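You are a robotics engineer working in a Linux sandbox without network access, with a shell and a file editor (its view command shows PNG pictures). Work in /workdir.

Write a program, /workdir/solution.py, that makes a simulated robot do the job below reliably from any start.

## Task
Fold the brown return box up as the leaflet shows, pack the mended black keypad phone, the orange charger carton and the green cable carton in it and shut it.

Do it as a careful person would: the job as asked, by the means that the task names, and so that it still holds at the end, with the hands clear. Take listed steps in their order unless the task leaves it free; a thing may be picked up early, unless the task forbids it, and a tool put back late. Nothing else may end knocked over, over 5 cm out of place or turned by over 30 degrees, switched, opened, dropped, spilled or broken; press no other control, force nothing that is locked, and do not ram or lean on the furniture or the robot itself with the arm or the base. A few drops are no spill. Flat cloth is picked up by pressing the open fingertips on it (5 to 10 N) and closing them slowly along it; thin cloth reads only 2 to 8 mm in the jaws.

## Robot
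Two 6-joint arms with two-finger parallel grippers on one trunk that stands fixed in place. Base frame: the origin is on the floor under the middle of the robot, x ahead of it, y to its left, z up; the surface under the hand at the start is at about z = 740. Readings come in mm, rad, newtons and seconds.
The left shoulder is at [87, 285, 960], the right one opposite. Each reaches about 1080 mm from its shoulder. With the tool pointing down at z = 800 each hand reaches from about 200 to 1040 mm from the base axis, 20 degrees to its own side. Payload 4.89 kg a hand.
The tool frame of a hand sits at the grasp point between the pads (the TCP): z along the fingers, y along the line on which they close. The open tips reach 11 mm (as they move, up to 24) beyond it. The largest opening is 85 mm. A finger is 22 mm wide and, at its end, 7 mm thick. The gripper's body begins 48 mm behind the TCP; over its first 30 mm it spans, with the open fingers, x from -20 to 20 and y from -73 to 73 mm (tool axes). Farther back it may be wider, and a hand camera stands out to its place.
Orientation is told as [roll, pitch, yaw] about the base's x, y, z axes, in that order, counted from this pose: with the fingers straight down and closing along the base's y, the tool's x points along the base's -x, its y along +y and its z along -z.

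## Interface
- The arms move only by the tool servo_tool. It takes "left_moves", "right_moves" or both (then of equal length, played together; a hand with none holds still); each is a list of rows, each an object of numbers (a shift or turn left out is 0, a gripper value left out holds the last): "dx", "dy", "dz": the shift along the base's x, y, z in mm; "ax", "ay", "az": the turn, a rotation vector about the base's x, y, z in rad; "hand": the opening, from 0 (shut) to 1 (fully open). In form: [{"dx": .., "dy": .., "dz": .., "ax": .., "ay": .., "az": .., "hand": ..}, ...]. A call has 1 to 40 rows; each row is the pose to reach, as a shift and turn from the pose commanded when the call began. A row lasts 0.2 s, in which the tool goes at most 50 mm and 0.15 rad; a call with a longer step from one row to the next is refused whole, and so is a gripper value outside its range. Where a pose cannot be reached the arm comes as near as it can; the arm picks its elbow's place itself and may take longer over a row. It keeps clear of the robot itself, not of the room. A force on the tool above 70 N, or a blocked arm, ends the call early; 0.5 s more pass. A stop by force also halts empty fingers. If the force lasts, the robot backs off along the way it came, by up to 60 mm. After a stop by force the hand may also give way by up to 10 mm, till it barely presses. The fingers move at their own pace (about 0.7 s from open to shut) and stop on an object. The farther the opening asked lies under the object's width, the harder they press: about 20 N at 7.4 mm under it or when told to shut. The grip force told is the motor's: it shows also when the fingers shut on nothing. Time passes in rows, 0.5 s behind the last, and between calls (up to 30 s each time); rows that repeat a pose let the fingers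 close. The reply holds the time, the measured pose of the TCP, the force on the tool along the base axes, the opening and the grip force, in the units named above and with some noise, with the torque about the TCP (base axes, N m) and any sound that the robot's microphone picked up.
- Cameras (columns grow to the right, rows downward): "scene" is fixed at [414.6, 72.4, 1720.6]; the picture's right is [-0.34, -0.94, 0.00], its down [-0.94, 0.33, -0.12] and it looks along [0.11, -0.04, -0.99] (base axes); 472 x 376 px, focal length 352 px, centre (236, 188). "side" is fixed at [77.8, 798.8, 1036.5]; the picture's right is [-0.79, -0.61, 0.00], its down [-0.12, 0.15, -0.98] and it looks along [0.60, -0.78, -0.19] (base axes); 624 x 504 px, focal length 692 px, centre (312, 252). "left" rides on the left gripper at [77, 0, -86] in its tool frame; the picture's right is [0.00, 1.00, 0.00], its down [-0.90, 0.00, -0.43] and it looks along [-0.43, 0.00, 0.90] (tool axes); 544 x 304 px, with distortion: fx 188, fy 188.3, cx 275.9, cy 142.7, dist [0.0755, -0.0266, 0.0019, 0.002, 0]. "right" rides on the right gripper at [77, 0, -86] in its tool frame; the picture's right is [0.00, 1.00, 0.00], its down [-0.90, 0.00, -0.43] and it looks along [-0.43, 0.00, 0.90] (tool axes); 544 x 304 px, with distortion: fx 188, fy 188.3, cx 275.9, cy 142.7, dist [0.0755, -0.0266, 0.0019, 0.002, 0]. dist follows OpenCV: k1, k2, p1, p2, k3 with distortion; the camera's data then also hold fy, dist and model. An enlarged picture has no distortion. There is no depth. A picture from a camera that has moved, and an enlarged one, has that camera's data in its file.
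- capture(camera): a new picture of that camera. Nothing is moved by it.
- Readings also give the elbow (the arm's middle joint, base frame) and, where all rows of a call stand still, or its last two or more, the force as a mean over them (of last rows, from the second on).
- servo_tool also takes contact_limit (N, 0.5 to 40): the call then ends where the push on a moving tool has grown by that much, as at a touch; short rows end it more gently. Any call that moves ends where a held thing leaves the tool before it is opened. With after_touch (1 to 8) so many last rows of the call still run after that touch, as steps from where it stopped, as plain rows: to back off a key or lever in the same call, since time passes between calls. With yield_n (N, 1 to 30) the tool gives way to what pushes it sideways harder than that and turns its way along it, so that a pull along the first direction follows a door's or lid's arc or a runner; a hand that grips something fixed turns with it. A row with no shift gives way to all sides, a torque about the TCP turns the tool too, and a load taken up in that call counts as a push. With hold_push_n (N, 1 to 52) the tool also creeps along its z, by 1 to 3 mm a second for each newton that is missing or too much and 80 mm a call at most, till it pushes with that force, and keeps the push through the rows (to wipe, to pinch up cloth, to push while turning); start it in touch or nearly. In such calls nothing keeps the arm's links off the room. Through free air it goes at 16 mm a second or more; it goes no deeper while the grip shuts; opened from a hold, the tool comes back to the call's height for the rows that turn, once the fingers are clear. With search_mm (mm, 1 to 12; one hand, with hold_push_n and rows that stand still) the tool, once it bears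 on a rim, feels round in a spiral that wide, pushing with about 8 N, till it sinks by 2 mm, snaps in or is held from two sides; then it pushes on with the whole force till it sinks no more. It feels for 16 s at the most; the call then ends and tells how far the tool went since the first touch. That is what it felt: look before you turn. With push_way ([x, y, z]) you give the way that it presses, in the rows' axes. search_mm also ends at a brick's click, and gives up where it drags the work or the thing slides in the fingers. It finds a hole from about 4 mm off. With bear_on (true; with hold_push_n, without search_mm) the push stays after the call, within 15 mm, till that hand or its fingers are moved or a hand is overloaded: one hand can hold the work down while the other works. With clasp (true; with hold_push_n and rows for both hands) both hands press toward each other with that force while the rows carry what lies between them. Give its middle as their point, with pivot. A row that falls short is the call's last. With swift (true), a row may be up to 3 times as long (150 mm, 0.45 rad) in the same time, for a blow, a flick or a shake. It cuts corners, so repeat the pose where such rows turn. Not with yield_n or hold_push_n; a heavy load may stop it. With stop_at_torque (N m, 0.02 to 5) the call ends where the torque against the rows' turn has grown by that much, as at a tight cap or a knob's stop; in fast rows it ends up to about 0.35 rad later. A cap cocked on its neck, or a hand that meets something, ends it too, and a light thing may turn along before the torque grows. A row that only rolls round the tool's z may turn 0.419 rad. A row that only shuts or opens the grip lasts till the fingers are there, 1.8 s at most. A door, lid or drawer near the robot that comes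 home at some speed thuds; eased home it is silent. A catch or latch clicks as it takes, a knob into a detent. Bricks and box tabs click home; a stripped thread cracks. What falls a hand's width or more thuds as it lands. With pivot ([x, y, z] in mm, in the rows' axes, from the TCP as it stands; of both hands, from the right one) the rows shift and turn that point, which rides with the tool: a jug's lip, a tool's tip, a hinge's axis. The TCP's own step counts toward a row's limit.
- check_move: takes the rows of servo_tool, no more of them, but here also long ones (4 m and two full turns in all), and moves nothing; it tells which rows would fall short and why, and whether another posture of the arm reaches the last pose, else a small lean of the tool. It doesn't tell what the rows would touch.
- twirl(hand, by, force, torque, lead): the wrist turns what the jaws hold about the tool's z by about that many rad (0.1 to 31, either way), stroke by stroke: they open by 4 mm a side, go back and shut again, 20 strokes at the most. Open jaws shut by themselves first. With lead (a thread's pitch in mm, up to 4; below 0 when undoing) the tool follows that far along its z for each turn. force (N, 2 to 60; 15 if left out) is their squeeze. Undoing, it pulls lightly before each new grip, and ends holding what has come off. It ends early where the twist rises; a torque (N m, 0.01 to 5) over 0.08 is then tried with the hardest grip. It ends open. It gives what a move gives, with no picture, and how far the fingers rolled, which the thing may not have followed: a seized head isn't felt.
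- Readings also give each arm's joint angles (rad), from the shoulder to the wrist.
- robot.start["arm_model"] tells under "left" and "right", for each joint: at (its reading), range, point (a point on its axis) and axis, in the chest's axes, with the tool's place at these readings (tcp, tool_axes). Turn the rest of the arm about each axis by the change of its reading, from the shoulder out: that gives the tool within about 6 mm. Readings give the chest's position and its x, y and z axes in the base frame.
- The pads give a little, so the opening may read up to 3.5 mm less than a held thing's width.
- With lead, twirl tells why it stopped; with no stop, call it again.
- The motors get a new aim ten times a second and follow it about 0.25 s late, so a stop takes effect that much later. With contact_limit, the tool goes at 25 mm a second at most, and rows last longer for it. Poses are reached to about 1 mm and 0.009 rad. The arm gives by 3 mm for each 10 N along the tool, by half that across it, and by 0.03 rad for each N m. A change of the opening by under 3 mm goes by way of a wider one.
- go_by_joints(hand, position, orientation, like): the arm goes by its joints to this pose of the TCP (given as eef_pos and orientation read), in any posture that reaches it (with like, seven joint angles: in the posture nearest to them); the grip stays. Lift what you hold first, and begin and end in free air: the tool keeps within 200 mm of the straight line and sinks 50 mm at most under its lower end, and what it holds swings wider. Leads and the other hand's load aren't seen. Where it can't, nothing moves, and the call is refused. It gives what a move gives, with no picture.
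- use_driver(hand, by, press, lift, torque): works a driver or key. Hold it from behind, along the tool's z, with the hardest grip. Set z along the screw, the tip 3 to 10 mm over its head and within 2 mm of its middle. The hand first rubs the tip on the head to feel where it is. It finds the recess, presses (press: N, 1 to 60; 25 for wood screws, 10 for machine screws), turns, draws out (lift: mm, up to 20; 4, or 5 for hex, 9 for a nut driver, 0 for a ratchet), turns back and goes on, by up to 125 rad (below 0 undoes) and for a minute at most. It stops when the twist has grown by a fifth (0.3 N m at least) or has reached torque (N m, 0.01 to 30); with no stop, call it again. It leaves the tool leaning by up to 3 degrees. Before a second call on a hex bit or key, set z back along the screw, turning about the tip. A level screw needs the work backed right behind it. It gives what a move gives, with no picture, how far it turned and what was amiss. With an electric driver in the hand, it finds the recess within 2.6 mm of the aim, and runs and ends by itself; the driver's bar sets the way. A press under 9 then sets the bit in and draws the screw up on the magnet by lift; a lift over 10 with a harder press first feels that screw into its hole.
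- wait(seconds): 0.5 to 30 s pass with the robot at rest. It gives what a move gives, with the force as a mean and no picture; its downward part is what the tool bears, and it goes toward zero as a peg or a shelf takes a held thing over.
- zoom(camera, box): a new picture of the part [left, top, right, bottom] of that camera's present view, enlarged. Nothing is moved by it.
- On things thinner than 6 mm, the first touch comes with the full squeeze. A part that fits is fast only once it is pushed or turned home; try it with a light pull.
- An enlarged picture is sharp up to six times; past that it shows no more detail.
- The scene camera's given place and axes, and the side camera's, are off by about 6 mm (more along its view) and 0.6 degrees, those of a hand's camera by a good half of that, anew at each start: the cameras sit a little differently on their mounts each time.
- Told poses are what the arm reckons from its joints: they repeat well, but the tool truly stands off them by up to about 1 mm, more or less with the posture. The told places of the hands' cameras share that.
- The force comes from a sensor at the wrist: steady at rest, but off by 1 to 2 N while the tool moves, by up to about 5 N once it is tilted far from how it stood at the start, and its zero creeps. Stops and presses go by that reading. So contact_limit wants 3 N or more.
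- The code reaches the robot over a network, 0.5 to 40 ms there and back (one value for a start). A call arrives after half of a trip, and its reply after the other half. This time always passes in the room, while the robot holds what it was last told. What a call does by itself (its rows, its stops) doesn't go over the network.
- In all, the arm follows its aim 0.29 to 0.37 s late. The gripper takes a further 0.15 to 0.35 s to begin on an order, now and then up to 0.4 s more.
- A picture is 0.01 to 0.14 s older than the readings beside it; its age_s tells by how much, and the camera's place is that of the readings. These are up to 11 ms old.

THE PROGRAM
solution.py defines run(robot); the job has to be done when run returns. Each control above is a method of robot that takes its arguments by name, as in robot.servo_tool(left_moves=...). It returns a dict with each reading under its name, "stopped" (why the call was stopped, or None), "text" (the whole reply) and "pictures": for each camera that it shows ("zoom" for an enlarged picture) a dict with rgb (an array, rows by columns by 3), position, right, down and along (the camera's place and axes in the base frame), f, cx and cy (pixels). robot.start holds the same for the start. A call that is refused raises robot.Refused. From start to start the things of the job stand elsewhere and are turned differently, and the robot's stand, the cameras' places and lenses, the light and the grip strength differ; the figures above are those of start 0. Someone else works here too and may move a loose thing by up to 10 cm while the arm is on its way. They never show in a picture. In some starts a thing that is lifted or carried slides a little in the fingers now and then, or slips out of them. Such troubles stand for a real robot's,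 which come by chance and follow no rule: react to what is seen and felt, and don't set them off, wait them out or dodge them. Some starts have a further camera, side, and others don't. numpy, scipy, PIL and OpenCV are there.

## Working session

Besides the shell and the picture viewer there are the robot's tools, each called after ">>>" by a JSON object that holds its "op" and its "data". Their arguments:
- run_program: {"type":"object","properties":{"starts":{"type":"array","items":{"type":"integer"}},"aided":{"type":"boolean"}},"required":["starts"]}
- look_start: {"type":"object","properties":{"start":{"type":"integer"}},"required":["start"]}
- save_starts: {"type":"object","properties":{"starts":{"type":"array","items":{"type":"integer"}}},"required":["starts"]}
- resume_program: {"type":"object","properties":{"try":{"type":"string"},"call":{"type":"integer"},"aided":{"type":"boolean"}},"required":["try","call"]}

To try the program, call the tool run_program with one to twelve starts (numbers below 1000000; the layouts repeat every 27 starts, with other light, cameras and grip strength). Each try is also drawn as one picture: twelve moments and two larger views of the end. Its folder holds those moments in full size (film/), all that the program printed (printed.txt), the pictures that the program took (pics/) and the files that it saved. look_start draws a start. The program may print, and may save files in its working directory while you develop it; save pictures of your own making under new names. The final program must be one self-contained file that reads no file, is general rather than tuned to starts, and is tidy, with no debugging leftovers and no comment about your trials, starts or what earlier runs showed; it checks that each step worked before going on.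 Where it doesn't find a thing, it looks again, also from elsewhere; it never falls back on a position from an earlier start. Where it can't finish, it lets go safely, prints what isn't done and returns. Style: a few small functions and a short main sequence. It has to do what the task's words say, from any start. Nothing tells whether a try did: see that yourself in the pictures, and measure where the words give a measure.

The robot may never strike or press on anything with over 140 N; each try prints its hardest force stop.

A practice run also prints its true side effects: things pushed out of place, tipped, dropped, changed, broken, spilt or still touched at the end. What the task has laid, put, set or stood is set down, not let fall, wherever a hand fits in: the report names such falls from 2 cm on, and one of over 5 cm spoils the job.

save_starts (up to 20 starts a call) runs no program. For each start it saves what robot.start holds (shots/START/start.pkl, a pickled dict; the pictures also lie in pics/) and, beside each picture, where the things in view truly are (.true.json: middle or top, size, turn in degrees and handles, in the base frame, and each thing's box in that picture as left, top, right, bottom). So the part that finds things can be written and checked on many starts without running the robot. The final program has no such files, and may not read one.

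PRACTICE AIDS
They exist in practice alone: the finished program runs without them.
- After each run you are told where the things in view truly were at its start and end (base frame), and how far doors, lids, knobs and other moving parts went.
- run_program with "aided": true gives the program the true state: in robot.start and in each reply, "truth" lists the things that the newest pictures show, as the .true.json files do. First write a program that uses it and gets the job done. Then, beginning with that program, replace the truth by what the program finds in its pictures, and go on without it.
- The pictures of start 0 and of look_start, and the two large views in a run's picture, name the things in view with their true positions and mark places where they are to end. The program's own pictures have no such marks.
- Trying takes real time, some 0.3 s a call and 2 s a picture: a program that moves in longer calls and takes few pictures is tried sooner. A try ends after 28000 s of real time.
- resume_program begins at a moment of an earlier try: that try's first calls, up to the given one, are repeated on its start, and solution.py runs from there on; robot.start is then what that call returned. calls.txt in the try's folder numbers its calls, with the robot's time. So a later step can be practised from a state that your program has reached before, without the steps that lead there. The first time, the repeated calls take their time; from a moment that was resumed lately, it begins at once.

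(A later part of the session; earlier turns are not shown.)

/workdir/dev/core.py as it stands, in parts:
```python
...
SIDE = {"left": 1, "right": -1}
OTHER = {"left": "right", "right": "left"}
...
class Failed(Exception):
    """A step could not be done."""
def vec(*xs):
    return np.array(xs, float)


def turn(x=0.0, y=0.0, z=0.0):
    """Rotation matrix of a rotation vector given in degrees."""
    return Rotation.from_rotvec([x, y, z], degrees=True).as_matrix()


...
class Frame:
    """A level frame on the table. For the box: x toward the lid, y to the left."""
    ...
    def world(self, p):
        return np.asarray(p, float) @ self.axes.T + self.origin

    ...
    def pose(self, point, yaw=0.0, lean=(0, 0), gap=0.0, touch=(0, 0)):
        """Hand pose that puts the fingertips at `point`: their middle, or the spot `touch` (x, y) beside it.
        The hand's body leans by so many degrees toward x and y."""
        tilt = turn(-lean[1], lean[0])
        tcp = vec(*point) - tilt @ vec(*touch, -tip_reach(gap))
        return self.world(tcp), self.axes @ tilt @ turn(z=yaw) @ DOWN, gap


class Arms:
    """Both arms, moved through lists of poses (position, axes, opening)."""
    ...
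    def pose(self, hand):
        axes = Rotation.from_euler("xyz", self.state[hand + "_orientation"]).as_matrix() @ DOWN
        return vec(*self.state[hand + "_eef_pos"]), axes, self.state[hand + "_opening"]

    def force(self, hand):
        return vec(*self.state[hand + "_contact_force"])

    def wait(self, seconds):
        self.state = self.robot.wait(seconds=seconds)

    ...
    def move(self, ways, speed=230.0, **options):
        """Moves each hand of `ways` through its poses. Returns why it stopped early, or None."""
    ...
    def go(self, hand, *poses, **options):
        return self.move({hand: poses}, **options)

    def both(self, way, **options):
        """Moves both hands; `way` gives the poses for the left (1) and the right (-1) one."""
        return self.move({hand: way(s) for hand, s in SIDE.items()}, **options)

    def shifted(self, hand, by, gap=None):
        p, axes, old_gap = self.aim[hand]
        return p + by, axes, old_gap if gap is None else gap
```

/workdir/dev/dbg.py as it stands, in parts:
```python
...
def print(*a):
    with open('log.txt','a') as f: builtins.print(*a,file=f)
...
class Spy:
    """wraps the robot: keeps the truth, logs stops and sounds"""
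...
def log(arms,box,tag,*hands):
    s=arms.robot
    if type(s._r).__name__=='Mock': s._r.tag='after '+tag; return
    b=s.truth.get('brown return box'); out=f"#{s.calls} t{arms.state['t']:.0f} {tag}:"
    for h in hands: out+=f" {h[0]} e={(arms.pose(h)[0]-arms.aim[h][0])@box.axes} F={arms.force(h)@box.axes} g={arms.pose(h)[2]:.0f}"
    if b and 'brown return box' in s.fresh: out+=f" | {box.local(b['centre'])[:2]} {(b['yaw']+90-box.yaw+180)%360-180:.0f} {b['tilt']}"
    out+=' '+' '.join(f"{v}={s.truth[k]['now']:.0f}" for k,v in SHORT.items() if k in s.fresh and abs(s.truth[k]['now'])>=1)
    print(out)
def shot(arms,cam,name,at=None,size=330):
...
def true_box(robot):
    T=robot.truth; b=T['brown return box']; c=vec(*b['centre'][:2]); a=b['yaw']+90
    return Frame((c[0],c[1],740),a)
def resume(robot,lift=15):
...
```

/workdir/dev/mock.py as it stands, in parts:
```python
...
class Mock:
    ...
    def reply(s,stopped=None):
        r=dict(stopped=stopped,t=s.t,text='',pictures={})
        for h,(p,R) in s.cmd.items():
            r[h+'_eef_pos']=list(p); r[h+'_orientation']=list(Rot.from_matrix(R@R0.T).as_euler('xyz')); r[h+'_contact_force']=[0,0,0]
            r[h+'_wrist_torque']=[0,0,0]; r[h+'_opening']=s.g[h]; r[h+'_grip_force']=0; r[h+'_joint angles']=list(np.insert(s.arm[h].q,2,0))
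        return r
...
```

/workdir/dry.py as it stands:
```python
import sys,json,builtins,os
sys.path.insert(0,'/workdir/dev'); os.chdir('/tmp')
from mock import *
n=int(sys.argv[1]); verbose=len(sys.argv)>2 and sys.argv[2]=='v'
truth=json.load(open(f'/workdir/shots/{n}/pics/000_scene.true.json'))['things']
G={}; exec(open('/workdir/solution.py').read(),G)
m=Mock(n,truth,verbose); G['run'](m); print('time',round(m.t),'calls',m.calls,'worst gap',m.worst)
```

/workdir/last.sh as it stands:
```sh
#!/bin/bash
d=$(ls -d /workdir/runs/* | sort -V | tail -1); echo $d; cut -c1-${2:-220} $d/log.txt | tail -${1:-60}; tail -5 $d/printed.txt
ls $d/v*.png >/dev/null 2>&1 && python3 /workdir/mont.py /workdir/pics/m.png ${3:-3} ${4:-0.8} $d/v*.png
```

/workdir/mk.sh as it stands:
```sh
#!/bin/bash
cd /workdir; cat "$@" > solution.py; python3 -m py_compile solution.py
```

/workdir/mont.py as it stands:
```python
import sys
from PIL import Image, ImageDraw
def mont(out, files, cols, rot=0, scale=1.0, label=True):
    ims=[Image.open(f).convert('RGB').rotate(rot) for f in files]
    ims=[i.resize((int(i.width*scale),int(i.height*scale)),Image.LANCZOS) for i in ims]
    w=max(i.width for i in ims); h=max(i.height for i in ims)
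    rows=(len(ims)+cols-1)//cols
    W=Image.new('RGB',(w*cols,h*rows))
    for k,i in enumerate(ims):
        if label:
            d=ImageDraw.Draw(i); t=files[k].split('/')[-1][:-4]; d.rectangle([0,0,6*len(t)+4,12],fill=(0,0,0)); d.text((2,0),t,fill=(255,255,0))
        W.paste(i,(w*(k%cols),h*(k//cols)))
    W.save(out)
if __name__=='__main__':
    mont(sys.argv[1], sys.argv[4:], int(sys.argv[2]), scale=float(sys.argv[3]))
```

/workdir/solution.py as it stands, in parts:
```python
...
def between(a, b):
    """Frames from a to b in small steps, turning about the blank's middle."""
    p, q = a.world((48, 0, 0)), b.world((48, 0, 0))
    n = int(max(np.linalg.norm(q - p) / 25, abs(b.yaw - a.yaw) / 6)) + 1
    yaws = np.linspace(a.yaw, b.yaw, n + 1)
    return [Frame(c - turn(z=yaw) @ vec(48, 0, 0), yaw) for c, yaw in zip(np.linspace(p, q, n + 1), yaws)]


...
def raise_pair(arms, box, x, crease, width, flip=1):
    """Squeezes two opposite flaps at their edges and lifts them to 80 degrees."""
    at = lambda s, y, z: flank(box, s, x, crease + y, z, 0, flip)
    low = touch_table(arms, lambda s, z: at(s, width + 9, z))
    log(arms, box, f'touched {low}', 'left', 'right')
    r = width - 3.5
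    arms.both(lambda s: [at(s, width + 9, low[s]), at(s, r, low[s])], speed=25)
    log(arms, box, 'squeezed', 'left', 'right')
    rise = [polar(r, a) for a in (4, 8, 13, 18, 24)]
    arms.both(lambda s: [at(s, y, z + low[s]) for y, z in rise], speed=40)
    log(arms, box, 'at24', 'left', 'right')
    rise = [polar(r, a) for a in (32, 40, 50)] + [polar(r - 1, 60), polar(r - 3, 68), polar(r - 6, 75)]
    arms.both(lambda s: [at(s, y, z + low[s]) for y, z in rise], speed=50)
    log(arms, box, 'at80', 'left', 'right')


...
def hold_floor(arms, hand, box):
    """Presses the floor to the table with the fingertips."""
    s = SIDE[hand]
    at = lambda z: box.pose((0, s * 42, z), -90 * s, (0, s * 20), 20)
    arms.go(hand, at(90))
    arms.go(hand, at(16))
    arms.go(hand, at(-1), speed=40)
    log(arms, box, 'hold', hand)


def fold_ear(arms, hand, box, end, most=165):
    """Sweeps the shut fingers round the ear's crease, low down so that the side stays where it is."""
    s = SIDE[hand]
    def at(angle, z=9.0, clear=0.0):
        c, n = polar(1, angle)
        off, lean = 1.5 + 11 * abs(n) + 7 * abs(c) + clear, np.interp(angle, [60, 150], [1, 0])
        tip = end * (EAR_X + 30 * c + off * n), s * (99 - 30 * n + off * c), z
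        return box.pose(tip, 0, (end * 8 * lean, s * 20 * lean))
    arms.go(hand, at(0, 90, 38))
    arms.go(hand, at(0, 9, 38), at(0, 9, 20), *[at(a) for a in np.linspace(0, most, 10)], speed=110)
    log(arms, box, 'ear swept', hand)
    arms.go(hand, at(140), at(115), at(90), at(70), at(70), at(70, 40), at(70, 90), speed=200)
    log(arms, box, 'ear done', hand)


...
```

```bash
cd /workdir
cat > dev/fold1.py <<'EOF'

FLOOR_X, FLOOR_Y, WALL = 61.5, 96.5, 47.0
EAR_X = 58.2
FRONT = 98.9   # from the front crease to the inner wall's edge


def polar(radius, angle):
    return radius * vec(np.cos(np.radians(angle)), np.sin(np.radians(angle)))


def between(a, b):
    """Frames from a to b in small steps, turning about the blank's middle."""
    p, q = a.world((48, 0, 0)), b.world((48, 0, 0))
    n = int(max(np.linalg.norm(q - p) / 25, abs(b.yaw - a.yaw) / 6)) + 1
    yaws = np.linspace(a.yaw, b.yaw, n + 1)
    return [Frame(c - turn(z=yaw) @ vec(48, 0, 0), yaw) for c, yaw in zip(np.linspace(p, q, n + 1), yaws)]


def carry_blank(arms, frames, flip=1):
    """Takes the flat blank between both hands by the edges of its sides and moves it through the frames."""
    def at(box, s, clear, z):
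        s *= flip
        return box.pose((38, s * (FLOOR_Y + WALL + clear), z), 90 - 90 * flip, touch=(0, -7 * s))
    first, last = frames[0], frames[-1]
    arms.both(lambda s: [at(first, s, 10, 80)])
    arms.both(lambda s: [at(first, s, 10, 6)])
    arms.both(lambda s: [at(first, s, 10, -0.5), at(first, s, -3, -0.5)], speed=25)
    log(arms, first, 'squeezed', 'left', 'right')
    arms.both(lambda s: [at(first, s, -3, 3)] * 2 + [at(box, s, -3, 3) for box in frames] + [at(last, s, -3, 3)] * 2 + [at(last, s, -3, 0.5)], speed=150)
    log(arms, last, 'carried', 'left', 'right')
    arms.both(lambda s: [at(last, s, 8, 1), at(last, s, 8, 1), at(last, s, 12, 30), at(last, s, 12, 90)])
    log(arms, last, 'let go', 'left', 'right')


class Crease:
    """A crease that lies on the table, and the poses of a shut hand that pushes its flap with the fingers' narrow side."""

    def __init__(self, box, spot, out, yaw):
        self.box, self.spot, self.out, self.yaw = box, vec(*spot), vec(*out), yaw

    def at(self, away, z, lean=0.0):
        return self.box.pose((*(self.spot + away * self.out), z), self.yaw, lean * self.out, touch=-11 * self.out)

    def arc(self, angle, radius, lean=0.0, z=0.0):
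        away, up = polar(radius, angle)
        return self.at(away, up + z, lean)


def catch_edge(arms, hand, crease, width, push):
    """Sets the fingertips on the table and presses them against the flap's edge. Returns their distance from the crease and their height."""
    arms.go(hand, crease.at(width + 8, 90))
    arms.go(hand, crease.at(width + 8, 5))
    rest = arms.force(hand)
    arms.go(hand, crease.at(width + 8, -2), speed=20)
    low = arms.pose(hand)[0][2] - crease.at(0, 0)[0][2] - 0.3
    arms.go(hand, crease.at(width + 8, low))
    reach = width - push / 2.5
    for _ in range(4):
        arms.go(hand, crease.at(reach, low), speed=25)
        felt = (arms.force(hand) - rest) @ crease.box.axes[:, :2] @ crease.out
        log(arms, crease.box, f'edge low={low:.1f} reach={reach-width:.1f} push={felt:.1f}', hand)
        reach += (felt - push) / 2.5
        if felt > 0.6 * push:
            return reach, low
    raise Failed("no edge felt")


def fold_side(arms, hand, box):
    s = SIDE[hand]
    crease = Crease(box, (0, s * FLOOR_Y), (0, s), -90 * s)
    r, low = catch_edge(arms, hand, crease, WALL, 8)
    arms.go(hand, *[crease.arc(a, r, 0, low) for a in (0, 5, 10, 15, 20)], speed=40)
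    log(arms, box, 'side20', hand)
    rise = [(30, r, 10), (40, r, 17), (50, r - 1, 24), (60, r - 3, 30), (70, 39, 30), (80, 38, 30)]
    arms.go(hand, *[crease.arc(*step, low) for step in rise], speed=40)
    log(arms, box, 'side80', hand)
    arms.go(hand, *[crease.arc(a, 38, lean, 2.5) for a, lean in ((90, 25), (105, 20), (120, 15), (135, 15))], speed=60)
    log(arms, box, 'side135', hand)
    arms.wait(4)
    arms.go(hand, *[crease.arc(a, r, 20, 2.5) for a, r in ((120, 39), (100, 40), (80, 41), (60, 44), (62, 90))], speed=120)
    log(arms, box, 'side done', hand)


def hold_floor(arms, hand, box):
    """Presses the floor to the table with the fingertips."""
    s = SIDE[hand]
    at = lambda z: box.pose((0, s * 42, z), -90 * s, (0, s * 20), 20)
    arms.go(hand, at(90))
    arms.go(hand, at(16))
    arms.go(hand, at(-2), speed=40)
    log(arms, box, 'hold', hand)


def swap(arms, box, holder):
    """The holder lets go, and the other hand takes its place."""
    s = SIDE[holder]
    up = arms.shifted(holder, vec(0, 0, 90))
    arms.move({holder: [up, box.pose((0, s * 150, 95), -90 * s)], OTHER[holder]: [box.pose((0, -s * 70, 100), 90 * s, (0, -s * 20), 20)]})
    hold_floor(arms, OTHER[holder], box)


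def fold_ear(arms, hand, box, end, most=165):
    """Sweeps the shut fingers round the ear's crease, low down so that the side stays where it is."""
    s = SIDE[hand]
    def at(angle, z=9.0, clear=0.0):
        c, n = polar(1, angle)
        off, lean = 1.5 + 11 * abs(n) + 7 * abs(c) + clear, np.interp(angle, [60, 150], [1, 0])
        tip = end * (EAR_X + 30 * c + off * n), s * (99 - 30 * n + off * c), z
        return box.pose(tip, 0, (end * 8 * lean, s * 20 * lean))
    arms.go(hand, at(0, 90, 38))
    arms.go(hand, at(0, 9, 38), at(0, 9, 20), *[at(a) for a in np.linspace(0, most, 10)], speed=110)
    log(arms, box, 'ear swept', hand)
    arms.go(hand, at(140), at(115), at(90), at(70), at(70), at(70, 40), at(70, 90), speed=200)
    log(arms, box, 'ear done', hand)


def raise_front(arms, hand, box):
    crease = Crease(box, (-FLOOR_X, 0), (-1, 0), 0)
    r, low = catch_edge(arms, hand, crease, FRONT, 9)
    arms.go(hand, *[crease.arc(a, r - a / 6, 0, low) for a in (0, 3, 6, 9, 12)], speed=40)
    log(arms, box, 'front12', hand)
    arms.go(hand, crease.arc(18, r - 3, 0), crease.arc(24, r - 3.5, 3), crease.arc(30, r - 4, 8), speed=50)
    log(arms, box, 'front30', hand)
    arms.go(hand, crease.arc(40, r - 5, 15), crease.arc(50, r - 7, 22), crease.arc(60, r - 12, 28), speed=60)
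    log(arms, box, 'front60', hand)
    shot(arms,'side','f60',box.world((-60,0,30)),260)
    arms.go(hand, crease.arc(70, 75, 28), crease.arc(85, 72, 22), speed=60)
    log(arms, box, 'front85', hand)
    shot(arms,'side','f85',box.world((-60,0,30)),260)
EOF
cat > dev/m1.py <<'EOF'
def run(robot):
    robot=Spy(robot); arms=Arms(robot); box=true_box(robot)
    goal=Frame((560,68,740),0)
    arms.both(lambda s:[box.pose((38,160*s,80))])
    shot(arms,'right',None)
    carry_blank(arms,between(box,goal))
    box=goal
    arms.move({'right':[box.pose((0,-150,95),90)],'left':[box.pose((0,70,100),-90,(0,20),20)]})
    hold_floor(arms,'left',box)
    fold_side(arms,'right',box)
    swap(arms,box,'left')
    shot(arms,'left',None)
    fold_side(arms,'left',box)
    if 'Mock' not in str(robot._r) and robot.truth['left side']['now']<60: return
    for end in (1,-1): fold_ear(arms,'left',box,end)
    swap(arms,box,'right')
    shot(arms,'right',None)
    for end in (1,-1): fold_ear(arms,'right',box,end)
    raise_front(arms,'right',box)
    print('real',time.time()-robot.t0)
EOF
python3 - <<'EOF'
s=open('/workdir/dev/mock.py').read()
s=s.replace("r[h+'_contact_force']=[0,0,0]","r[h+'_contact_force']=[0,0,0]")
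open('/workdir/dev/mock.py','w').write(s)
s=open('/workdir/dry.py').read()
s=s.replace("G={}; exec(open('/workdir/solution.py').read(),G)","G={}; exec(open('/workdir/solution.py').read().replace('if felt > 0.6 * push','reach = width - push / 2.5\\n        if True'),G)")
open('/workdir/dry.py','w').write(s)
EOF
./mk.sh dev/core.py dev/dbg.py dev/fold1.py dev/m1.py; python3 dry.py 24
```

```text
time 95 calls 57 worst gap (np.float64(48.07556731434933), 'after front60')
```

>>> {"op": "run_program", "data": {"starts": [24], "aided": true}}

```text
start 24: the program ran to its end; ended at 105 s after 64 calls; force stops 0; side effects: return box is still touched; picture: runs/021_start24/film.png
truly, at the start (base frame, mm): brown return box middle [524.0, 34.0, 741.0], turned -95.0 degrees; mended black keypad phone middle [507.0, -213.0, 748.0], turned -139.0 degrees; brown return box inside top [525.0, 34.0, 743.0], turned -95.0 degrees; orange charger carton middle [645.0, -195.0, 752.0], turned 56.0 degrees; green cable carton middle [777.0, -201.0, 749.0], turned -100.0 degrees; brown return box left side middle [535.0, 153.0, 741.0], turned to 0.0 degrees (shut 90.0, open 0.0); brown return box left back ear middle [619.0, 145.0, 741.0], turned to 0.0 degrees (shut 90.0, open 0.0); brown return box back wall middle [609.0, 26.0, 741.0], turned to -0.0 degrees (shut 90.0, open 0.0); brown return box left front ear middle [448.0, 161.0, 741.0], turned to -0.0 degrees (shut 90.0, open 0.0); yellow polishing cloth middle [503.0, -472.0, 760.0], its own corners [[578.0, -421.0, 741.0], [560.0, -513.0, 743.0], [438.0, -547.0, 741.0], [525.0, -409.0, 750.0]], 24% lying open; brown return box front wall middle [439.0, 41.0, 741.0], turned to -0.0 degrees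 (shut 90.0, open 0.0); brown return box left lid wing middle [701.0, 127.0, 741.0], turned to 0.0 degrees (shut 90.0, open 0.0); brown return box wall top middle [412.0, 44.0, 741.0], turned to -0.0 degrees (shut 90.0, open 0.0); brown return box lid middle [688.0, 19.0, 741.0], turned to -0.0 degrees (shut 90.0, open 0.0); brown return box inner wall middle [386.0, 46.0, 741.0], turned to -0.0 degrees (shut 90.0, open 0.0); green bench cloth middle [724.0, -476.0, 765.0], its own corners [[644.0, -461.0, 755.0], [642.0, -536.0, 745.0], [688.0, -518.0, 767.0], [749.0, -366.0, 741.0]], 22% lying open
truly, at the end (base frame, mm): brown return box middle [565.0, 69.0, 741.0], turned -89.0 degrees; mended black keypad phone middle [507.0, -213.0, 748.0], turned -139.0 degrees; brown return box inside top [566.0, 69.0, 743.0], turned -89.0 degrees; orange charger carton middle [645.0, -195.0, 752.0], turned 56.0 degrees; green cable carton middle [777.0, -201.0, 749.0], turned -100.0 degrees; brown return box left side middle [564.0, 174.0, 764.0], turned to 68.6 degrees (shut 90.0, open 0.0); brown return box left front ear middle [502.0, 147.0, 774.0], turned to 82.7 degrees (shut 90.0, open 0.0); brown return box left back ear middle [625.0, 150.0, 773.0], turned to 83.9 degrees (shut 90.0, open 0.0); brown return box front wall middle [479.0, 68.0, 742.0], turned to 0.3 degrees (shut 90.0, open 0.0); brown return box wall top middle [453.0, 68.0, 742.0], turned to 1.6 degrees (shut 90.0, open 0.0); brown return box inner wall middle [426.0, 68.0, 742.0], turned to -1.5 degrees (shut 90.0, open 0.0); brown return box right front ear middle [504.0, -10.0, 774.0], turned to 83.9 degrees (shut 90.0, open 0.0); brown return box back wall middle [650.0, 70.0, 741.0], turned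 to 0.1 degrees (shut 90.0, open 0.0); brown return box right back ear middle [626.0, -11.0, 773.0], turned to 84.5 degrees (shut 90.0, open 0.0); brown return box right side middle [566.0, -36.0, 763.0], turned to 67.3 degrees (shut 90.0, open 0.0); brown return box lid middle [730.0, 71.0, 742.0], turned to -0.1 degrees (shut 90.0, open 0.0)
truly, parts that move: brown return box left side turns from 90 (shut) to 0 (open) degrees: 0 at the start, 0 to 134.8 on the way, 68.6 at the end; brown return box left back ear turns from 90 (shut) to 0 (open) degrees: 0 at the start, -1.1 to 165.7 on the way, 83.9 at the end; brown return box back wall turns from 90 (shut) to 0 (open) degrees: -0 at the start, -0 to 0.1 on the way, 0.1 at the end; brown return box left front ear turns from 90 (shut) to 0 (open) degrees: -0 at the start, -1.1 to 163.6 on the way, 82.7 at the end; brown return box front wall turns from 90 (shut) to 0 (open) degrees: -0 at the start, -0 to 13.2 on the way, 0.3 at the end; brown return box left lid wing turns from 90 (shut) to 0 (open) degrees: 0 at the start, 0 to 0 on the way, -0 at the end; brown return box wall top turns from 90 (shut) to 0 (open) degrees: -0 at the start, -0 to 15.2 on the way, 1.6 at the end; brown return box lid turns from 90 (shut) to 0 (open) degrees: -0 at the start, -0.1 to 0.1 on the way, -0.1 at the end
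```

```bash
cd /workdir; ./last.sh 80 250 4 0.7
```

```text
/workdir/runs/021_start24
#5 t5 squeezed: l e=[0.7 1.2 0.4] F=[-0.7  4.7  2. ] g=0 r e=[-0.2 -1.4  0.5] F=[ 0.2 -6.   4. ] g=0 | [0. 0.] 0 0 
#6 t8 carried: l e=[0.1 1.3 0.3] F=[-0.4  5.   0. ] g=0 r e=[-0.3 -1.3 -0.5] F=[-0.3 -5.8  1.3] g=0 | [0. 0.] 0 0 
#7 t10 let go: l e=[ 0.  -0.5 -0.6] F=[ 0.   0.1 -0.1] g=0 r e=[-0.5  0.  -0.4] F=[ 0.5 -0.4 -0.6] g=0 | [-1.  0.] 0 0 
#11 t16 hold: l e=[ 0.1 -0.2  7.9] F=[-5.8  1.2 19.6] g=20 | [-1.  0.] 0 0 
#16 t21 edge low=-0.3 reach=-3.2 push=7.3: r e=[-0.1 -2.8  0.3] F=[-0.2 -7.5  0. ] g=0 | [0. 0.] 0 0 
#17 t22 side20: r e=[-0.1 -3.2 -0.6] F=[ 1.5 -8.3 -1.5] g=0 | [0. 1.] 0 0 RS=17
#18 t24 side80: r e=[-0.4 -1.3  0.5] F=[ 0.6 -2.1  1.4] g=0 | [0. 2.] 0 0 RS=77
#19 t26 side135: r e=[-0.4 -0.7  0.7] F=[ 0.2 -1.6  1.7] g=0 | [0. 2.] 0 0 RS=133
#21 t32 side done: r e=[-0.6  0.1 -0.2] F=[-0.3  1.9  0. ] g=0 | [0. 2.] 0 0 RS=76
#25 t37 hold: r e=[-0.1  0.2  8.2] F=[-3.8  0.4 20.7] g=20 | [0. 2.] 0 0 RS=76
#31 t42 edge low=-0.3 reach=-3.2 push=11.4: l e=[0.2 3.4 0.5] F=[ 0.6 11.7 -0.1] g=0 | [0. 1.] 0 0 RS=76
#32 t44 side20: l e=[ 0.1  2.5 -0.3] F=[ 2.6  8.2 -1.5] g=0 | [0. 1.] 0 0 LS=18 RS=76
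#33 t46 side80: l e=[0.2 1.  0.9] F=[-2.1  4.9 -0.7] g=0 | [1. 0.] 0 0 LS=80 RS=76
#34 t47 side135: l e=[0.  0.4 0.7] F=[-0.1  4.9  0.9] g=0 | [1. 0.] 0 0 LS=135 RS=76
#36 t54 side done: l e=[-0.6 -0.3  0. ] F=[-0.8  0.5 -1.8] g=0 | [1. 0.] 0 0 LS=77 RS=76 LFE=-1 LBE=-1
#38 t60 ear swept: l e=[-0.5 -0.   0.2] F=[ 0.3 -1.1  0.2] g=0 | [1. 1.] 0 0 LS=70 RS=76 LFE=-1 LBE=166
#39 t63 ear done: l e=[-0.4 -0.8  0.7] F=[-0.3  0.4 -1.4] g=0 | [1. 1.] 0 0 LS=70 RS=76 LBE=84
#41 t68 ear swept: l e=[-0.3 -0.1  0.3] F=[-0.2 -0.4  0.2] g=0 | [1. 1.] 0 0 LS=69 RS=76 LFE=164 LBE=84
#42 t70 ear done: l e=[-0.7 -0.5  0.6] F=[-1.4  0.5 -1.7] g=0 | [1. 1.] 0 0 LS=69 RS=76 LFE=83 LBE=84
#46 t77 hold: l e=[ 0.4 -0.5  8.2] F=[-4.3  1.2 18.7] g=20 | [1. 1.] 0 0 LS=69 RS=76 LFE=83 LBE=84
#49 t84 ear swept: r e=[-0.5  0.4  0.1] F=[0.5 0.7 0. ] g=0 | [1. 1.] 0 0 LS=69 RS=70 LFE=83 LBE=84 RBE=167
#50 t86 ear done: r e=[-0.1  0.3  0.5] F=[ 0.7  1.9 -0.1] g=0 | [1. 1.] 0 0 LS=69 RS=69 LFE=83 LBE=84 RBE=84
#52 t91 ear swept: r e=[-0.1  0.1  0.1] F=[0.3 0.5 0.6] g=0 | [2. 1.] 0 0 LS=69 RS=69 LFE=83 RFE=166 LBE=84 RBE=84
#53 t94 ear done: r e=[-0.2  0.4  0.1] F=[-0.4  1.   0.5] g=0 | [2. 1.] 0 0 LS=69 RS=67 LFE=83 RFE=84 LBE=84 RBE=84
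#58 t99 edge low=-0.4 reach=-3.6 push=5.6: r e=[-1.5  0.1  0.7] F=[-5.  -0.4  1.3] g=0 | [2. 1.] 0 0 LS=69 RS=67 LFE=83 RFE=84 LBE=84 RBE=84
#59 t101 front12: r e=[-2.9 -0.7 -0.2] F=[-7.8 -1.7  0.7] g=0 | [4. 1.] 0 0 LS=69 RS=67 LFE=83 RFE=84 LBE=84 RBE=84 FW=6 WT=5 IW=4
#60 t102 front30: r e=[-2.6 -0.5  0.2] F=[-8.6 -1.9  2.3] g=0 | [5. 1.] 1 0 LS=69 RS=67 LFE=83 RFE=84 LBE=84 RBE=84 FW=13 WT=15 IW=14
#61 t104 front60: r e=[-0.7 -0.1  1.2] F=[-2.8  0.   0.3] g=0 | [5. 1.] 1 0 LS=69 RS=67 LFE=83 RFE=84 LBE=84 RBE=84 WT=2 IW=-2
#63 t105 front85: r e=[-0.4 -0.2 -0.4] F=[-1.6 -0.3  0.1] g=0 | [5. 1.] 1 0 LS=69 RS=67 LFE=83 RFE=84 LBE=84 RBE=84 WT=2 IW=-2
real 161.1168704032898
```

```bash
cd /workdir
python3 - <<'EOF'
s=open('dev/fold1.py').read()
s=s.replace("arms.go(hand, at(-2), speed=40)","arms.go(hand, at(-5), speed=40)")
i=s.index('def raise_front')
s=s[:i]+'''def raise_front(arms, hand, box):
    crease = Crease(box, (-FLOOR_X, 0), (-1, 0), 0)
    r, low = catch_edge(arms, hand, crease, FRONT, 8)
    way = [(-0.5, 5, 0), (-1.5, 10, 0), (-3, 15, 5), (-7, 21, 12), (-13, 27, 18), (-21, 34, 20), (-33, 44, 20), (-47, 54, 20), (-65, 64, 20), (-85, 70, 20)]
    for part in (way[:3], way[3:4], way[4:5], way[5:6], way[6:7], way[7:8], way[8:9], way[9:]):
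        arms.go(hand, *[crease.at(r + d, low + z, lean) for d, z, lean in part], speed=50)
        log(arms, box, f'front {part[-1]}', hand)
        if part[-1][1] in (15, 27, 44, 70): shot(arms,'side',f'f{part[-1][1]}',box.world((-100,0,30)),200)
'''
open('dev/fold1.py','w').write(s)
EOF
cat > dev/m2.py <<'EOF'
def run(robot):
    robot,arms,box=resume(robot)
    hold_floor(arms,'left',box)
    shot(arms,'right',None)
    raise_front(arms,'right',box)
EOF
./mk.sh dev/core.py dev/dbg.py dev/fold1.py dev/m2.py
```

```text
(no output)
```

>>> {"op": "resume_program", "data": {"try": "021_start24", "call": 53, "aided": true}}

```text
start 24: the program ran to its end; ended at 114 s after 24 calls; force stops 0; side effects: return box is still touched; picture: runs/022_start24/film.png
truly, at the start (base frame, mm): brown return box middle [524.0, 34.0, 741.0], turned -95.0 degrees; mended black keypad phone middle [507.0, -213.0, 748.0], turned -139.0 degrees; brown return box inside top [525.0, 34.0, 743.0], turned -95.0 degrees; orange charger carton middle [645.0, -195.0, 752.0], turned 56.0 degrees; green cable carton middle [777.0, -201.0, 749.0], turned -100.0 degrees; brown return box left side middle [535.0, 153.0, 741.0], turned to 0.0 degrees (shut 90.0, open 0.0); brown return box left back ear middle [619.0, 145.0, 741.0], turned to 0.0 degrees (shut 90.0, open 0.0); brown return box back wall middle [609.0, 26.0, 741.0], turned to -0.0 degrees (shut 90.0, open 0.0); brown return box left front ear middle [448.0, 161.0, 741.0], turned to -0.0 degrees (shut 90.0, open 0.0); yellow polishing cloth middle [503.0, -472.0, 760.0], its own corners [[578.0, -421.0, 741.0], [560.0, -513.0, 743.0], [438.0, -547.0, 741.0], [525.0, -409.0, 750.0]], 24% lying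 open; brown return box front wall middle [439.0, 41.0, 741.0], turned to -0.0 degrees (shut 90.0, open 0.0); brown return box left lid wing middle [701.0, 127.0, 741.0], turned to 0.0 degrees (shut 90.0, open 0.0); brown return box wall top middle [412.0, 44.0, 741.0], turned to -0.0 degrees (shut 90.0, open 0.0); brown return box lid middle [688.0, 19.0, 741.0], turned to -0.0 degrees (shut 90.0, open 0.0); brown return box inner wall middle [386.0, 46.0, 741.0], turned to -0.0 degrees (shut 90.0, open 0.0); green bench cloth middle [724.0, -476.0, 765.0], its own corners [[644.0, -461.0, 755.0], [642.0, -536.0, 745.0], [688.0, -518.0, 767.0], [749.0, -366.0, 741.0]], 22% lying open
truly, at the end (base frame, mm): brown return box middle [567.0, 70.0, 741.0], turned -89.0 degrees; mended black keypad phone middle [507.0, -213.0, 748.0], turned -139.0 degrees; brown return box inside top [569.0, 70.0, 743.0], turned -89.0 degrees; orange charger carton middle [645.0, -195.0, 752.0], turned 56.0 degrees; green cable carton middle [777.0, -201.0, 749.0], turned -100.0 degrees; brown return box left side middle [565.0, 175.0, 763.0], turned to 68.6 degrees (shut 90.0, open 0.0); brown return box left back ear middle [627.0, 151.0, 773.0], turned to 83.8 degrees (shut 90.0, open 0.0); brown return box left front ear middle [504.0, 147.0, 774.0], turned to 82.7 degrees (shut 90.0, open 0.0); brown return box inner wall middle [431.0, 67.0, 752.0], turned to 20.2 degrees (shut 90.0, open 0.0); brown return box front wall middle [482.0, 68.0, 742.0], turned to 0.0 degrees (shut 90.0, open 0.0); brown return box wall top middle [455.0, 68.0, 742.0], turned to 5.0 degrees (shut 90.0, open 0.0); brown return box back wall middle [652.0, 71.0, 741.0], turned to 0.1 degrees (shut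 90.0, open 0.0); brown return box right front ear middle [507.0, -10.0, 774.0], turned to 83.8 degrees (shut 90.0, open 0.0); brown return box right back ear middle [629.0, -10.0, 773.0], turned to 84.5 degrees (shut 90.0, open 0.0); brown return box right side middle [569.0, -36.0, 763.0], turned to 67.3 degrees (shut 90.0, open 0.0); brown return box lid middle [732.0, 73.0, 742.0], turned to -0.1 degrees (shut 90.0, open 0.0)
truly, parts that move: brown return box left side turns from 90 (shut) to 0 (open) degrees: 0 at the start, 0 to 134.8 on the way, 68.6 at the end; brown return box left back ear turns from 90 (shut) to 0 (open) degrees: 0 at the start, -1.1 to 165.7 on the way, 83.8 at the end; brown return box back wall turns from 90 (shut) to 0 (open) degrees: -0 at the start, -0 to 0.1 on the way, 0.1 at the end; brown return box left front ear turns from 90 (shut) to 0 (open) degrees: -0 at the start, -1.1 to 163.6 on the way, 82.7 at the end; brown return box front wall turns from 90 (shut) to 0 (open) degrees: -0 at the start, -0.1 to 5.2 on the way, 0 at the end; brown return box left lid wing turns from 90 (shut) to 0 (open) degrees: 0 at the start, 0 to 0 on the way, -0 at the end; brown return box wall top turns from 90 (shut) to 0 (open) degrees: -0 at the start, -0 to 21 on the way, 5 at the end; brown return box lid turns from 90 (shut) to 0 (open) degrees: -0 at the start, -0.1 to 0.1 on the way, -0.1 at the end
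```

```bash
cd /workdir; ./last.sh 80 250 4 0.7
```

```text
/workdir/runs/022_start24
#5 t98 hold: l e=[ 1.7 -0.2 11. ] F=[-6.3  1.2 25.5] g=21 | [0. 0.] 0 0 LS=69 RS=67 LFE=83 RFE=84 LBE=84 RBE=84
#11 t104 edge low=-0.4 reach=-3.2 push=11.4: r e=[-2.6 -0.1  0.3] F=[-11.2  -1.3   5.2] g=0 | [0. 0.] 0 0 LS=69 RS=67 LFE=83 RFE=84 LBE=84 RBE=84
#12 t106 front (-3, 15, 5): r e=[-2.3 -0.5 -0.3] F=[-7.5 -2.4  0.3] g=0 | [1. 0.] 0 0 LS=69 RS=67 LFE=83 RFE=84 LBE=84 RBE=84 FW=5 WT=3 IW=3
#15 t107 front (-7, 21, 12): r e=[-3.1 -1.  -0.8] F=[-12.   -3.3   1.5] g=0 | [3. 0.] 1 0 LS=69 RS=67 LFE=83 RFE=84 LBE=84 RBE=84 FW=5 WT=7 IW=6
#16 t108 front (-13, 27, 18): r e=[-3.8 -1.3  0.4] F=[-15.6  -3.8   3.5] g=0 | [5. 1.] 1 0 LS=69 RS=67 LFE=83 RFE=84 LBE=84 RBE=84 FW=3 WT=14 IW=13
#18 t109 front (-21, 34, 20): r e=[-3.2 -1.   2.1] F=[-15.2  -3.6   7.8] g=0 | [5. 1.] 1 0 LS=69 RS=67 LFE=83 RFE=84 LBE=84 RBE=84 WT=21 IW=26
#19 t110 front (-33, 44, 20): r e=[-1.1 -0.8  1.6] F=[-8.5 -3.1  6.6] g=0 | [5. 1.] 1 0 LS=69 RS=67 LFE=83 RFE=84 LBE=84 RBE=84 WT=21 IW=49
#21 t112 front (-47, 54, 20): r e=[-0.5  0.5 -0.1] F=[-1.9 -0.7  0. ] g=0 | [5. 1.] 1 0 LS=69 RS=67 LFE=83 RFE=84 LBE=84 RBE=84 WT=5 IW=20
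#22 t113 front (-65, 64, 20): r e=[-0.2  0.   0.6] F=[-1.2 -0.2 -0.2] g=0 | [5. 1.] 1 0 LS=69 RS=67 LFE=83 RFE=84 LBE=84 RBE=84 WT=5 IW=20
#23 t114 front (-85, 70, 20): r e=[ 0.1  0.  -0.3] F=[-1.6 -0.3  0. ] g=0 | [5. 1.] 1 0 LS=69 RS=67 LFE=83 RFE=84 LBE=84 RBE=84 WT=5 IW=20
```

View /workdir/pics/m.png

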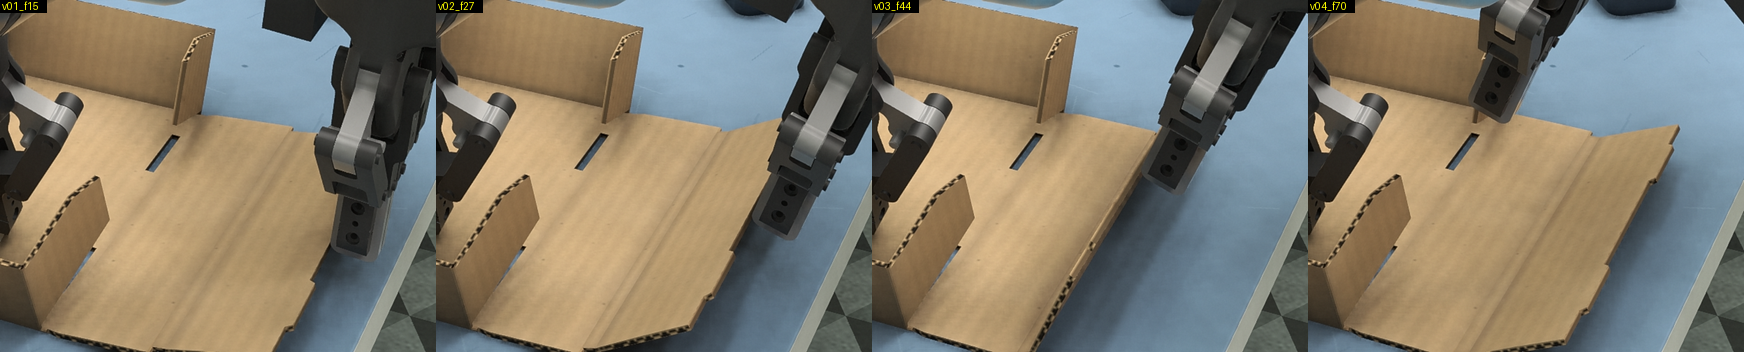

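```bash
cd /workdir
python3 - <<'EOF'
s=open('dev/fold1.py').read()
i=s.index('def raise_front')
s=s[:i]+'''def raise_front(arms, hand, box):
    s = SIDE[hand]
    crease = Crease(box, (-FLOOR_X, 0), (-1, 0), 0)
    r, low = catch_edge(arms, hand, crease, FRONT, 6)
    arms.go(hand, *[crease.at(r + d, low + z) for d, z in [(-0.5, 5), (-1.5, 10), (-3, 16), (-7, 25), (-15, 36), (-28, 45)]], speed=50)
    log(arms, box, 'curled', hand)
    arms.go(hand, crease.at(85, 38), crease.at(106, 25), crease.at(108, 15), speed=100)
    crease = Crease(box, (-FLOOR_X, 22 * s), (-1, 0), 0)
    arms.go(hand, crease.at(106, 4), speed=100)
    log(arms, box, 'released', hand)
    way = [(93, 4), (86, 14), (78, 28), (66, 43), (52, 54), (36, 62), (20, 70), (5, 73), (-10, 73), (-22, 71), (-31, 64), (-35, 54)]
    for n, part in enumerate((way[:2], way[2:4], way[4:6], way[6:8], way[8:10], way[10:])):
        arms.go(hand, *[crease.at(*spot) for spot in part], speed=50)
        log(arms, box, f'front {part[-1]}', hand)
        if n > 1: shot(arms,'side',f'f{n}',box.world((-60,0,40)),240)


def tuck_front(arms, hand, box):
    s = SIDE[hand]
    at = lambda x, z, gap: box.pose((x, 50 * s, z), -90 * s, (0, 20 * s), gap)
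    arms.go(hand, arms.shifted(hand, vec(0, 0, 40)), at(0, 80, 20), at(0, 80, 20), at(-50, 80, 40))
    arms.go(hand, at(-50, 44, 40), speed=50)
    log(arms, box, 'straddled', hand)
    shot(arms,'side','straddle',box.world((-60,0,40)),240)
    other = OTHER[hand]
    arms.go(other, arms.shifted(other, vec(0, 0, 30)), box.pose((-30, -150 * s, 110)))
    arms.go(hand, at(-50, 28, 40), speed=40)
    log(arms, box, 'down28', hand)
    arms.go(hand, at(-52, 14, 40), speed=40)
    log(arms, box, 'down14', hand)
    shot(arms,'side','down',box.world((-60,0,40)),240)
    arms.go(hand, at(-56, 14, 26), speed=40)
    log(arms, box, 'gap26', hand)
    arms.go(hand, at(-58, 14, 0), speed=40)
    log(arms, box, 'pinched', hand)
    arms.go(hand, at(-58, 14, 26), speed=40)
    arms.go(hand, at(-58, 90, 26))
    log(arms, box, 'opened', hand)
    shot(arms,'side','done',box.world((-60,0,30)),240)
'''
open('dev/fold1.py','w').write(s)
EOF
cat > dev/m2.py <<'EOF'
def run(robot):
    robot,arms,box=resume(robot)
    hold_floor(arms,'left',box)
    shot(arms,'right',None)
    raise_front(arms,'right',box)
    tuck_front(arms,'left',box)
EOF
sed -i 's/for part in (way/for part in (way/' dev/fold1.py
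./mk.sh dev/core.py dev/dbg.py dev/fold1.py dev/m2.py; python3 dry.py 24
```

```text
 17 t= 23.3 after front (-22, 71)  r  n= 4 gap=   8 low=  83 lim=0.81 w2=[1.23, 1.57] HANDS
 20 t= 27.4 after straddled        r  n= 4 gap=   7 low= 113 lim=0.68 w2=[1.23, 1.57] HANDS
time 32 calls 26 worst gap (np.float64(7.184661802501111), 'after straddled')
```

```bash
cd /workdir; sed -i 's/(-FLOOR_X, 22 \* s)/(-FLOOR_X, 27 * s)/; s/box.pose((x, 50 \* s, z)/box.pose((x, 56 * s, z)/' dev/fold1.py; ./mk.sh dev/core.py dev/dbg.py dev/fold1.py dev/m2.py; python3 dry.py 24
```

```text
time 32 calls 26 worst gap (np.float64(10.105719067514407), 'after front (-22, 71)')
```

>>> {"op": "resume_program", "data": {"try": "021_start24", "call": 53, "aided": true}}

```text
start 24: the program ran to its end; ended at 130 s after 37 calls; force stops 0; side effects: none; picture: runs/023_start24/film.png
truly, at the start (base frame, mm): brown return box middle [524.0, 34.0, 741.0], turned -95.0 degrees; mended black keypad phone middle [507.0, -213.0, 748.0], turned -139.0 degrees; brown return box inside top [525.0, 34.0, 743.0], turned -95.0 degrees; orange charger carton middle [645.0, -195.0, 752.0], turned 56.0 degrees; green cable carton middle [777.0, -201.0, 749.0], turned -100.0 degrees; brown return box left side middle [535.0, 153.0, 741.0], turned to 0.0 degrees (shut 90.0, open 0.0); brown return box left back ear middle [619.0, 145.0, 741.0], turned to 0.0 degrees (shut 90.0, open 0.0); brown return box back wall middle [609.0, 26.0, 741.0], turned to -0.0 degrees (shut 90.0, open 0.0); brown return box left front ear middle [448.0, 161.0, 741.0], turned to -0.0 degrees (shut 90.0, open 0.0); yellow polishing cloth middle [503.0, -472.0, 760.0], its own corners [[578.0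, -421.0, 741.0], [560.0, -513.0, 743.0], [438.0, -547.0, 741.0], [525.0, -409.0, 750.0]], 24% lying open; brown return box front wall middle [439.0, 41.0, 741.0], turned to -0.0 degrees (shut 90.0, open 0.0); brown return box left lid wing middle [701.0, 127.0, 741.0], turned to 0.0 degrees (shut 90.0, open 0.0); brown return box wall top middle [412.0, 44.0, 741.0], turned to -0.0 degrees (shut 90.0, open 0.0); brown return box lid middle [688.0, 19.0, 741.0], turned to -0.0 degrees (shut 90.0, open 0.0); brown return box inner wall middle [386.0, 46.0, 741.0], turned to -0.0 degrees (shut 90.0, open 0.0); green bench cloth middle [724.0, -476.0, 765.0], its own corners [[644.0, -461.0, 755.0], [642.0, -536.0, 745.0], [688.0, -518.0, 767.0], [749.0, -366.0, 741.0]], 22% lying open
truly, at the end (base frame, mm): brown return box middle [569.0, 87.0, 742.0], turned -68.0 degrees; mended black keypad phone middle [507.0, -213.0, 748.0], turned -139.0 degrees; brown return box inside top [571.0, 88.0, 743.0], turned -68.0 degrees; orange charger carton middle [645.0, -195.0, 752.0], turned 56.0 degrees; green cable carton middle [777.0, -201.0, 749.0], turned -100.0 degrees; brown return box left front ear middle [474.0, 132.0, 771.0], turned to 63.9 degrees (shut 90.0, open 0.0); brown return box left side middle [531.0, 182.0, 764.0], turned to 75.5 degrees (shut 90.0, open 0.0); brown return box inner wall middle [465.0, 45.0, 787.0], turned to 5.2 degrees (shut 90.0, open 0.0); brown return box right front ear middle [540.0, -4.0, 771.0], turned to 83.8 degrees (shut 90.0, open 0.0); brown return box front wall middle [492.0, 56.0, 750.0], turned to 20.2 degrees (shut 90.0, open 0.0); brown return box wall top middle [471.0, 47.0, 761.0], turned to 53.1 degrees (shut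 90.0, open 0.0); brown return box left back ear middle [597.0, 182.0, 771.0], turned to 83.5 degrees (shut 90.0, open 0.0); brown return box right side middle [608.0, -7.0, 765.0], turned to 76.4 degrees (shut 90.0, open 0.0); brown return box back wall middle [648.0, 119.0, 742.0], turned to -0.1 degrees (shut 90.0, open 0.0); brown return box right back ear middle [655.0, 40.0, 771.0], turned to 84.2 degrees (shut 90.0, open 0.0); brown return box left lid wing middle [684.0, 252.0, 742.0], turned to 0.0 degrees (shut 90.0, open 0.0)
truly, parts that move: brown return box left side turns from 90 (shut) to 0 (open) degrees: 0 at the start, 0 to 79.6 on the way, 75.5 at the end; brown return box left back ear turns from 90 (shut) to 0 (open) degrees: 0 at the start, 0 to 83.9 on the way, 83.5 at the end; brown return box back wall turns from 90 (shut) to 0 (open) degrees: -0 at the start, -0.1 to 0.1 on the way, -0.1 at the end; brown return box left front ear turns from 90 (shut) to 0 (open) degrees: -0 at the start, -0 to 105.2 on the way, 63.9 at the end; brown return box front wall turns from 90 (shut) to 0 (open) degrees: -0 at the start, -0 to 54.2 on the way, 20.2 at the end; brown return box left lid wing turns from 90 (shut) to 0 (open) degrees: 0 at the start, 0 to 0 on the way, 0 at the end; brown return box wall top turns from 90 (shut) to 0 (open) degrees: -0 at the start, -0 to 99.6 on the way, 53.1 at the end; brown return box lid turns from 90 (shut) to 0 (open) degrees: -0 at the start, -0.1 to -0 on the way, 0 at the end
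```

```bash
cd /workdir; ./last.sh 80 250 4 0.7
```

```text
/workdir/runs/023_start24
#5 t98 hold: l e=[ 1.6 -0.3 11.1] F=[-4.9 -0.7 24.5] g=21 | [0. 0.] 0 0 LS=69 RS=67 LFE=83 RFE=84 LBE=84 RBE=84
#11 t103 edge low=-0.2 reach=-2.4 push=6.6: r e=[-2.3  0.1  0.2] F=[-5.9 -0.9  0.5] g=0 | [0. 0.] 0 0 LS=69 RS=67 LFE=83 RFE=84 LBE=84 RBE=84
#12 t106 curled: r e=[-1.6  0.3  1.6] F=[-6.   0.1  3.7] g=0 | [3. 1.] 1 0 LS=69 RS=67 LFE=83 RFE=84 LBE=84 RBE=84 FW=1 WT=40 IW=19
#14 t108 released: r e=[-0.6  0.1  0.4] F=[ 0.3 -0.1  0.4] g=0 | [3. 1.] 1 0 LS=69 RS=67 LFE=83 RFE=84 LBE=84 RBE=84 WT=15 IW=4
#15 t110 front (86, 14): r e=[-2.6  0.3  0.1] F=[-6.1 -1.1  2.1] g=0 | [3. 1.] 1 0 LS=69 RS=67 LFE=83 RFE=84 LBE=84 RBE=84 WT=23 IW=9
#16 t111 front (66, 43): r e=[-1.5  0.4  0.5] F=[-3.7  1.5  0.7] g=0 | [3. 1.] 1 0 LS=69 RS=67 LFE=83 RFE=84 LBE=84 RBE=84 FW=11 WT=38 IW=16
#17 t112 front (36, 62): r e=[-1.6  0.6  1.1] F=[-3.6  1.8  1.4] g=0 | [3. 1.] 1 0 LS=69 RS=67 LFE=83 RFE=84 LBE=84 RBE=84 FW=28 WT=50 IW=18
#20 t114 front (5, 73): r e=[-1.2  0.7  1.6] F=[-2.8  1.7  3.2] g=0 | [3. 0.] 1 0 LS=69 RS=67 LFE=83 RFE=84 LBE=84 RBE=84 FW=54 WT=52 IW=16
#22 t116 front (-22, 71): r e=[-5.7  0.   0.7] F=[-15.   -2.9   4.8] g=0 | [13.  4.] 8 0 LS=69 RS=67 LFE=83 RFE=84 LBE=84 RBE=84 FW=52 WT=66 IW=16
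#24 t118 front (-35, 54): r e=[-0.4  1.1  2.7] F=[-1.   0.7  5.1] g=0 | [15.  5.] 10 0 LS=79 RS=77 LFE=105 RFE=108 LBE=84 RBE=84 FW=45 WT=97 IW=16
   STOP stopped in row 3 (left hand): the held thing left the tool; the commanded pose is now the measured one
#27 t121 straddled: l e=[-0.3 -0.6  1.5] F=[-0.4  0.9 -1.1] g=40 | [ 9. 18.] 22 0 LS=75 RS=76 LFE=68 RFE=84 LBE=84 RBE=84 FW=20 WT=53 IW=5
#30 t123 down28: l e=[-0.6 -0.3  1. ] F=[-1.5  1.4 -1.2] g=40 | [ 9. 18.] 22 0 LS=75 RS=76 LFE=66 RFE=84 LBE=84 RBE=84 FW=20 WT=53 IW=5
#31 t124 down14: l e=[-0.7 -0.6  1.8] F=[-1.4  0.3  1.7] g=40 | [ 8. 18.] 22 0 LS=75 RS=76 LFE=59 RFE=84 LBE=84 RBE=84 FW=20 WT=53 IW=5
#33 t126 gap26: l e=[-0.5 -1.1  0.4] F=[-0.8  0.6 -1.3] g=26 | [ 8. 18.] 22 0 LS=76 RS=76 LFE=60 RFE=84 LBE=84 RBE=84 FW=20 WT=53 IW=5
#34 t128 pinched: l e=[-0.4 -0.1  0.8] F=[-1.   0.4 -1.4] g=0 | [ 8. 18.] 22 0 LS=76 RS=76 LFE=64 RFE=84 LBE=84 RBE=84 FW=20 WT=53 IW=5
#36 t130 opened: l e=[-1.2 -0.5  1. ] F=[-1.5  1.2 -1.6] g=26 | [ 7. 18.] 22 0 LS=76 RS=76 LFE=64 RFE=84 LBE=84 RBE=84 FW=20 WT=53 IW=5
```

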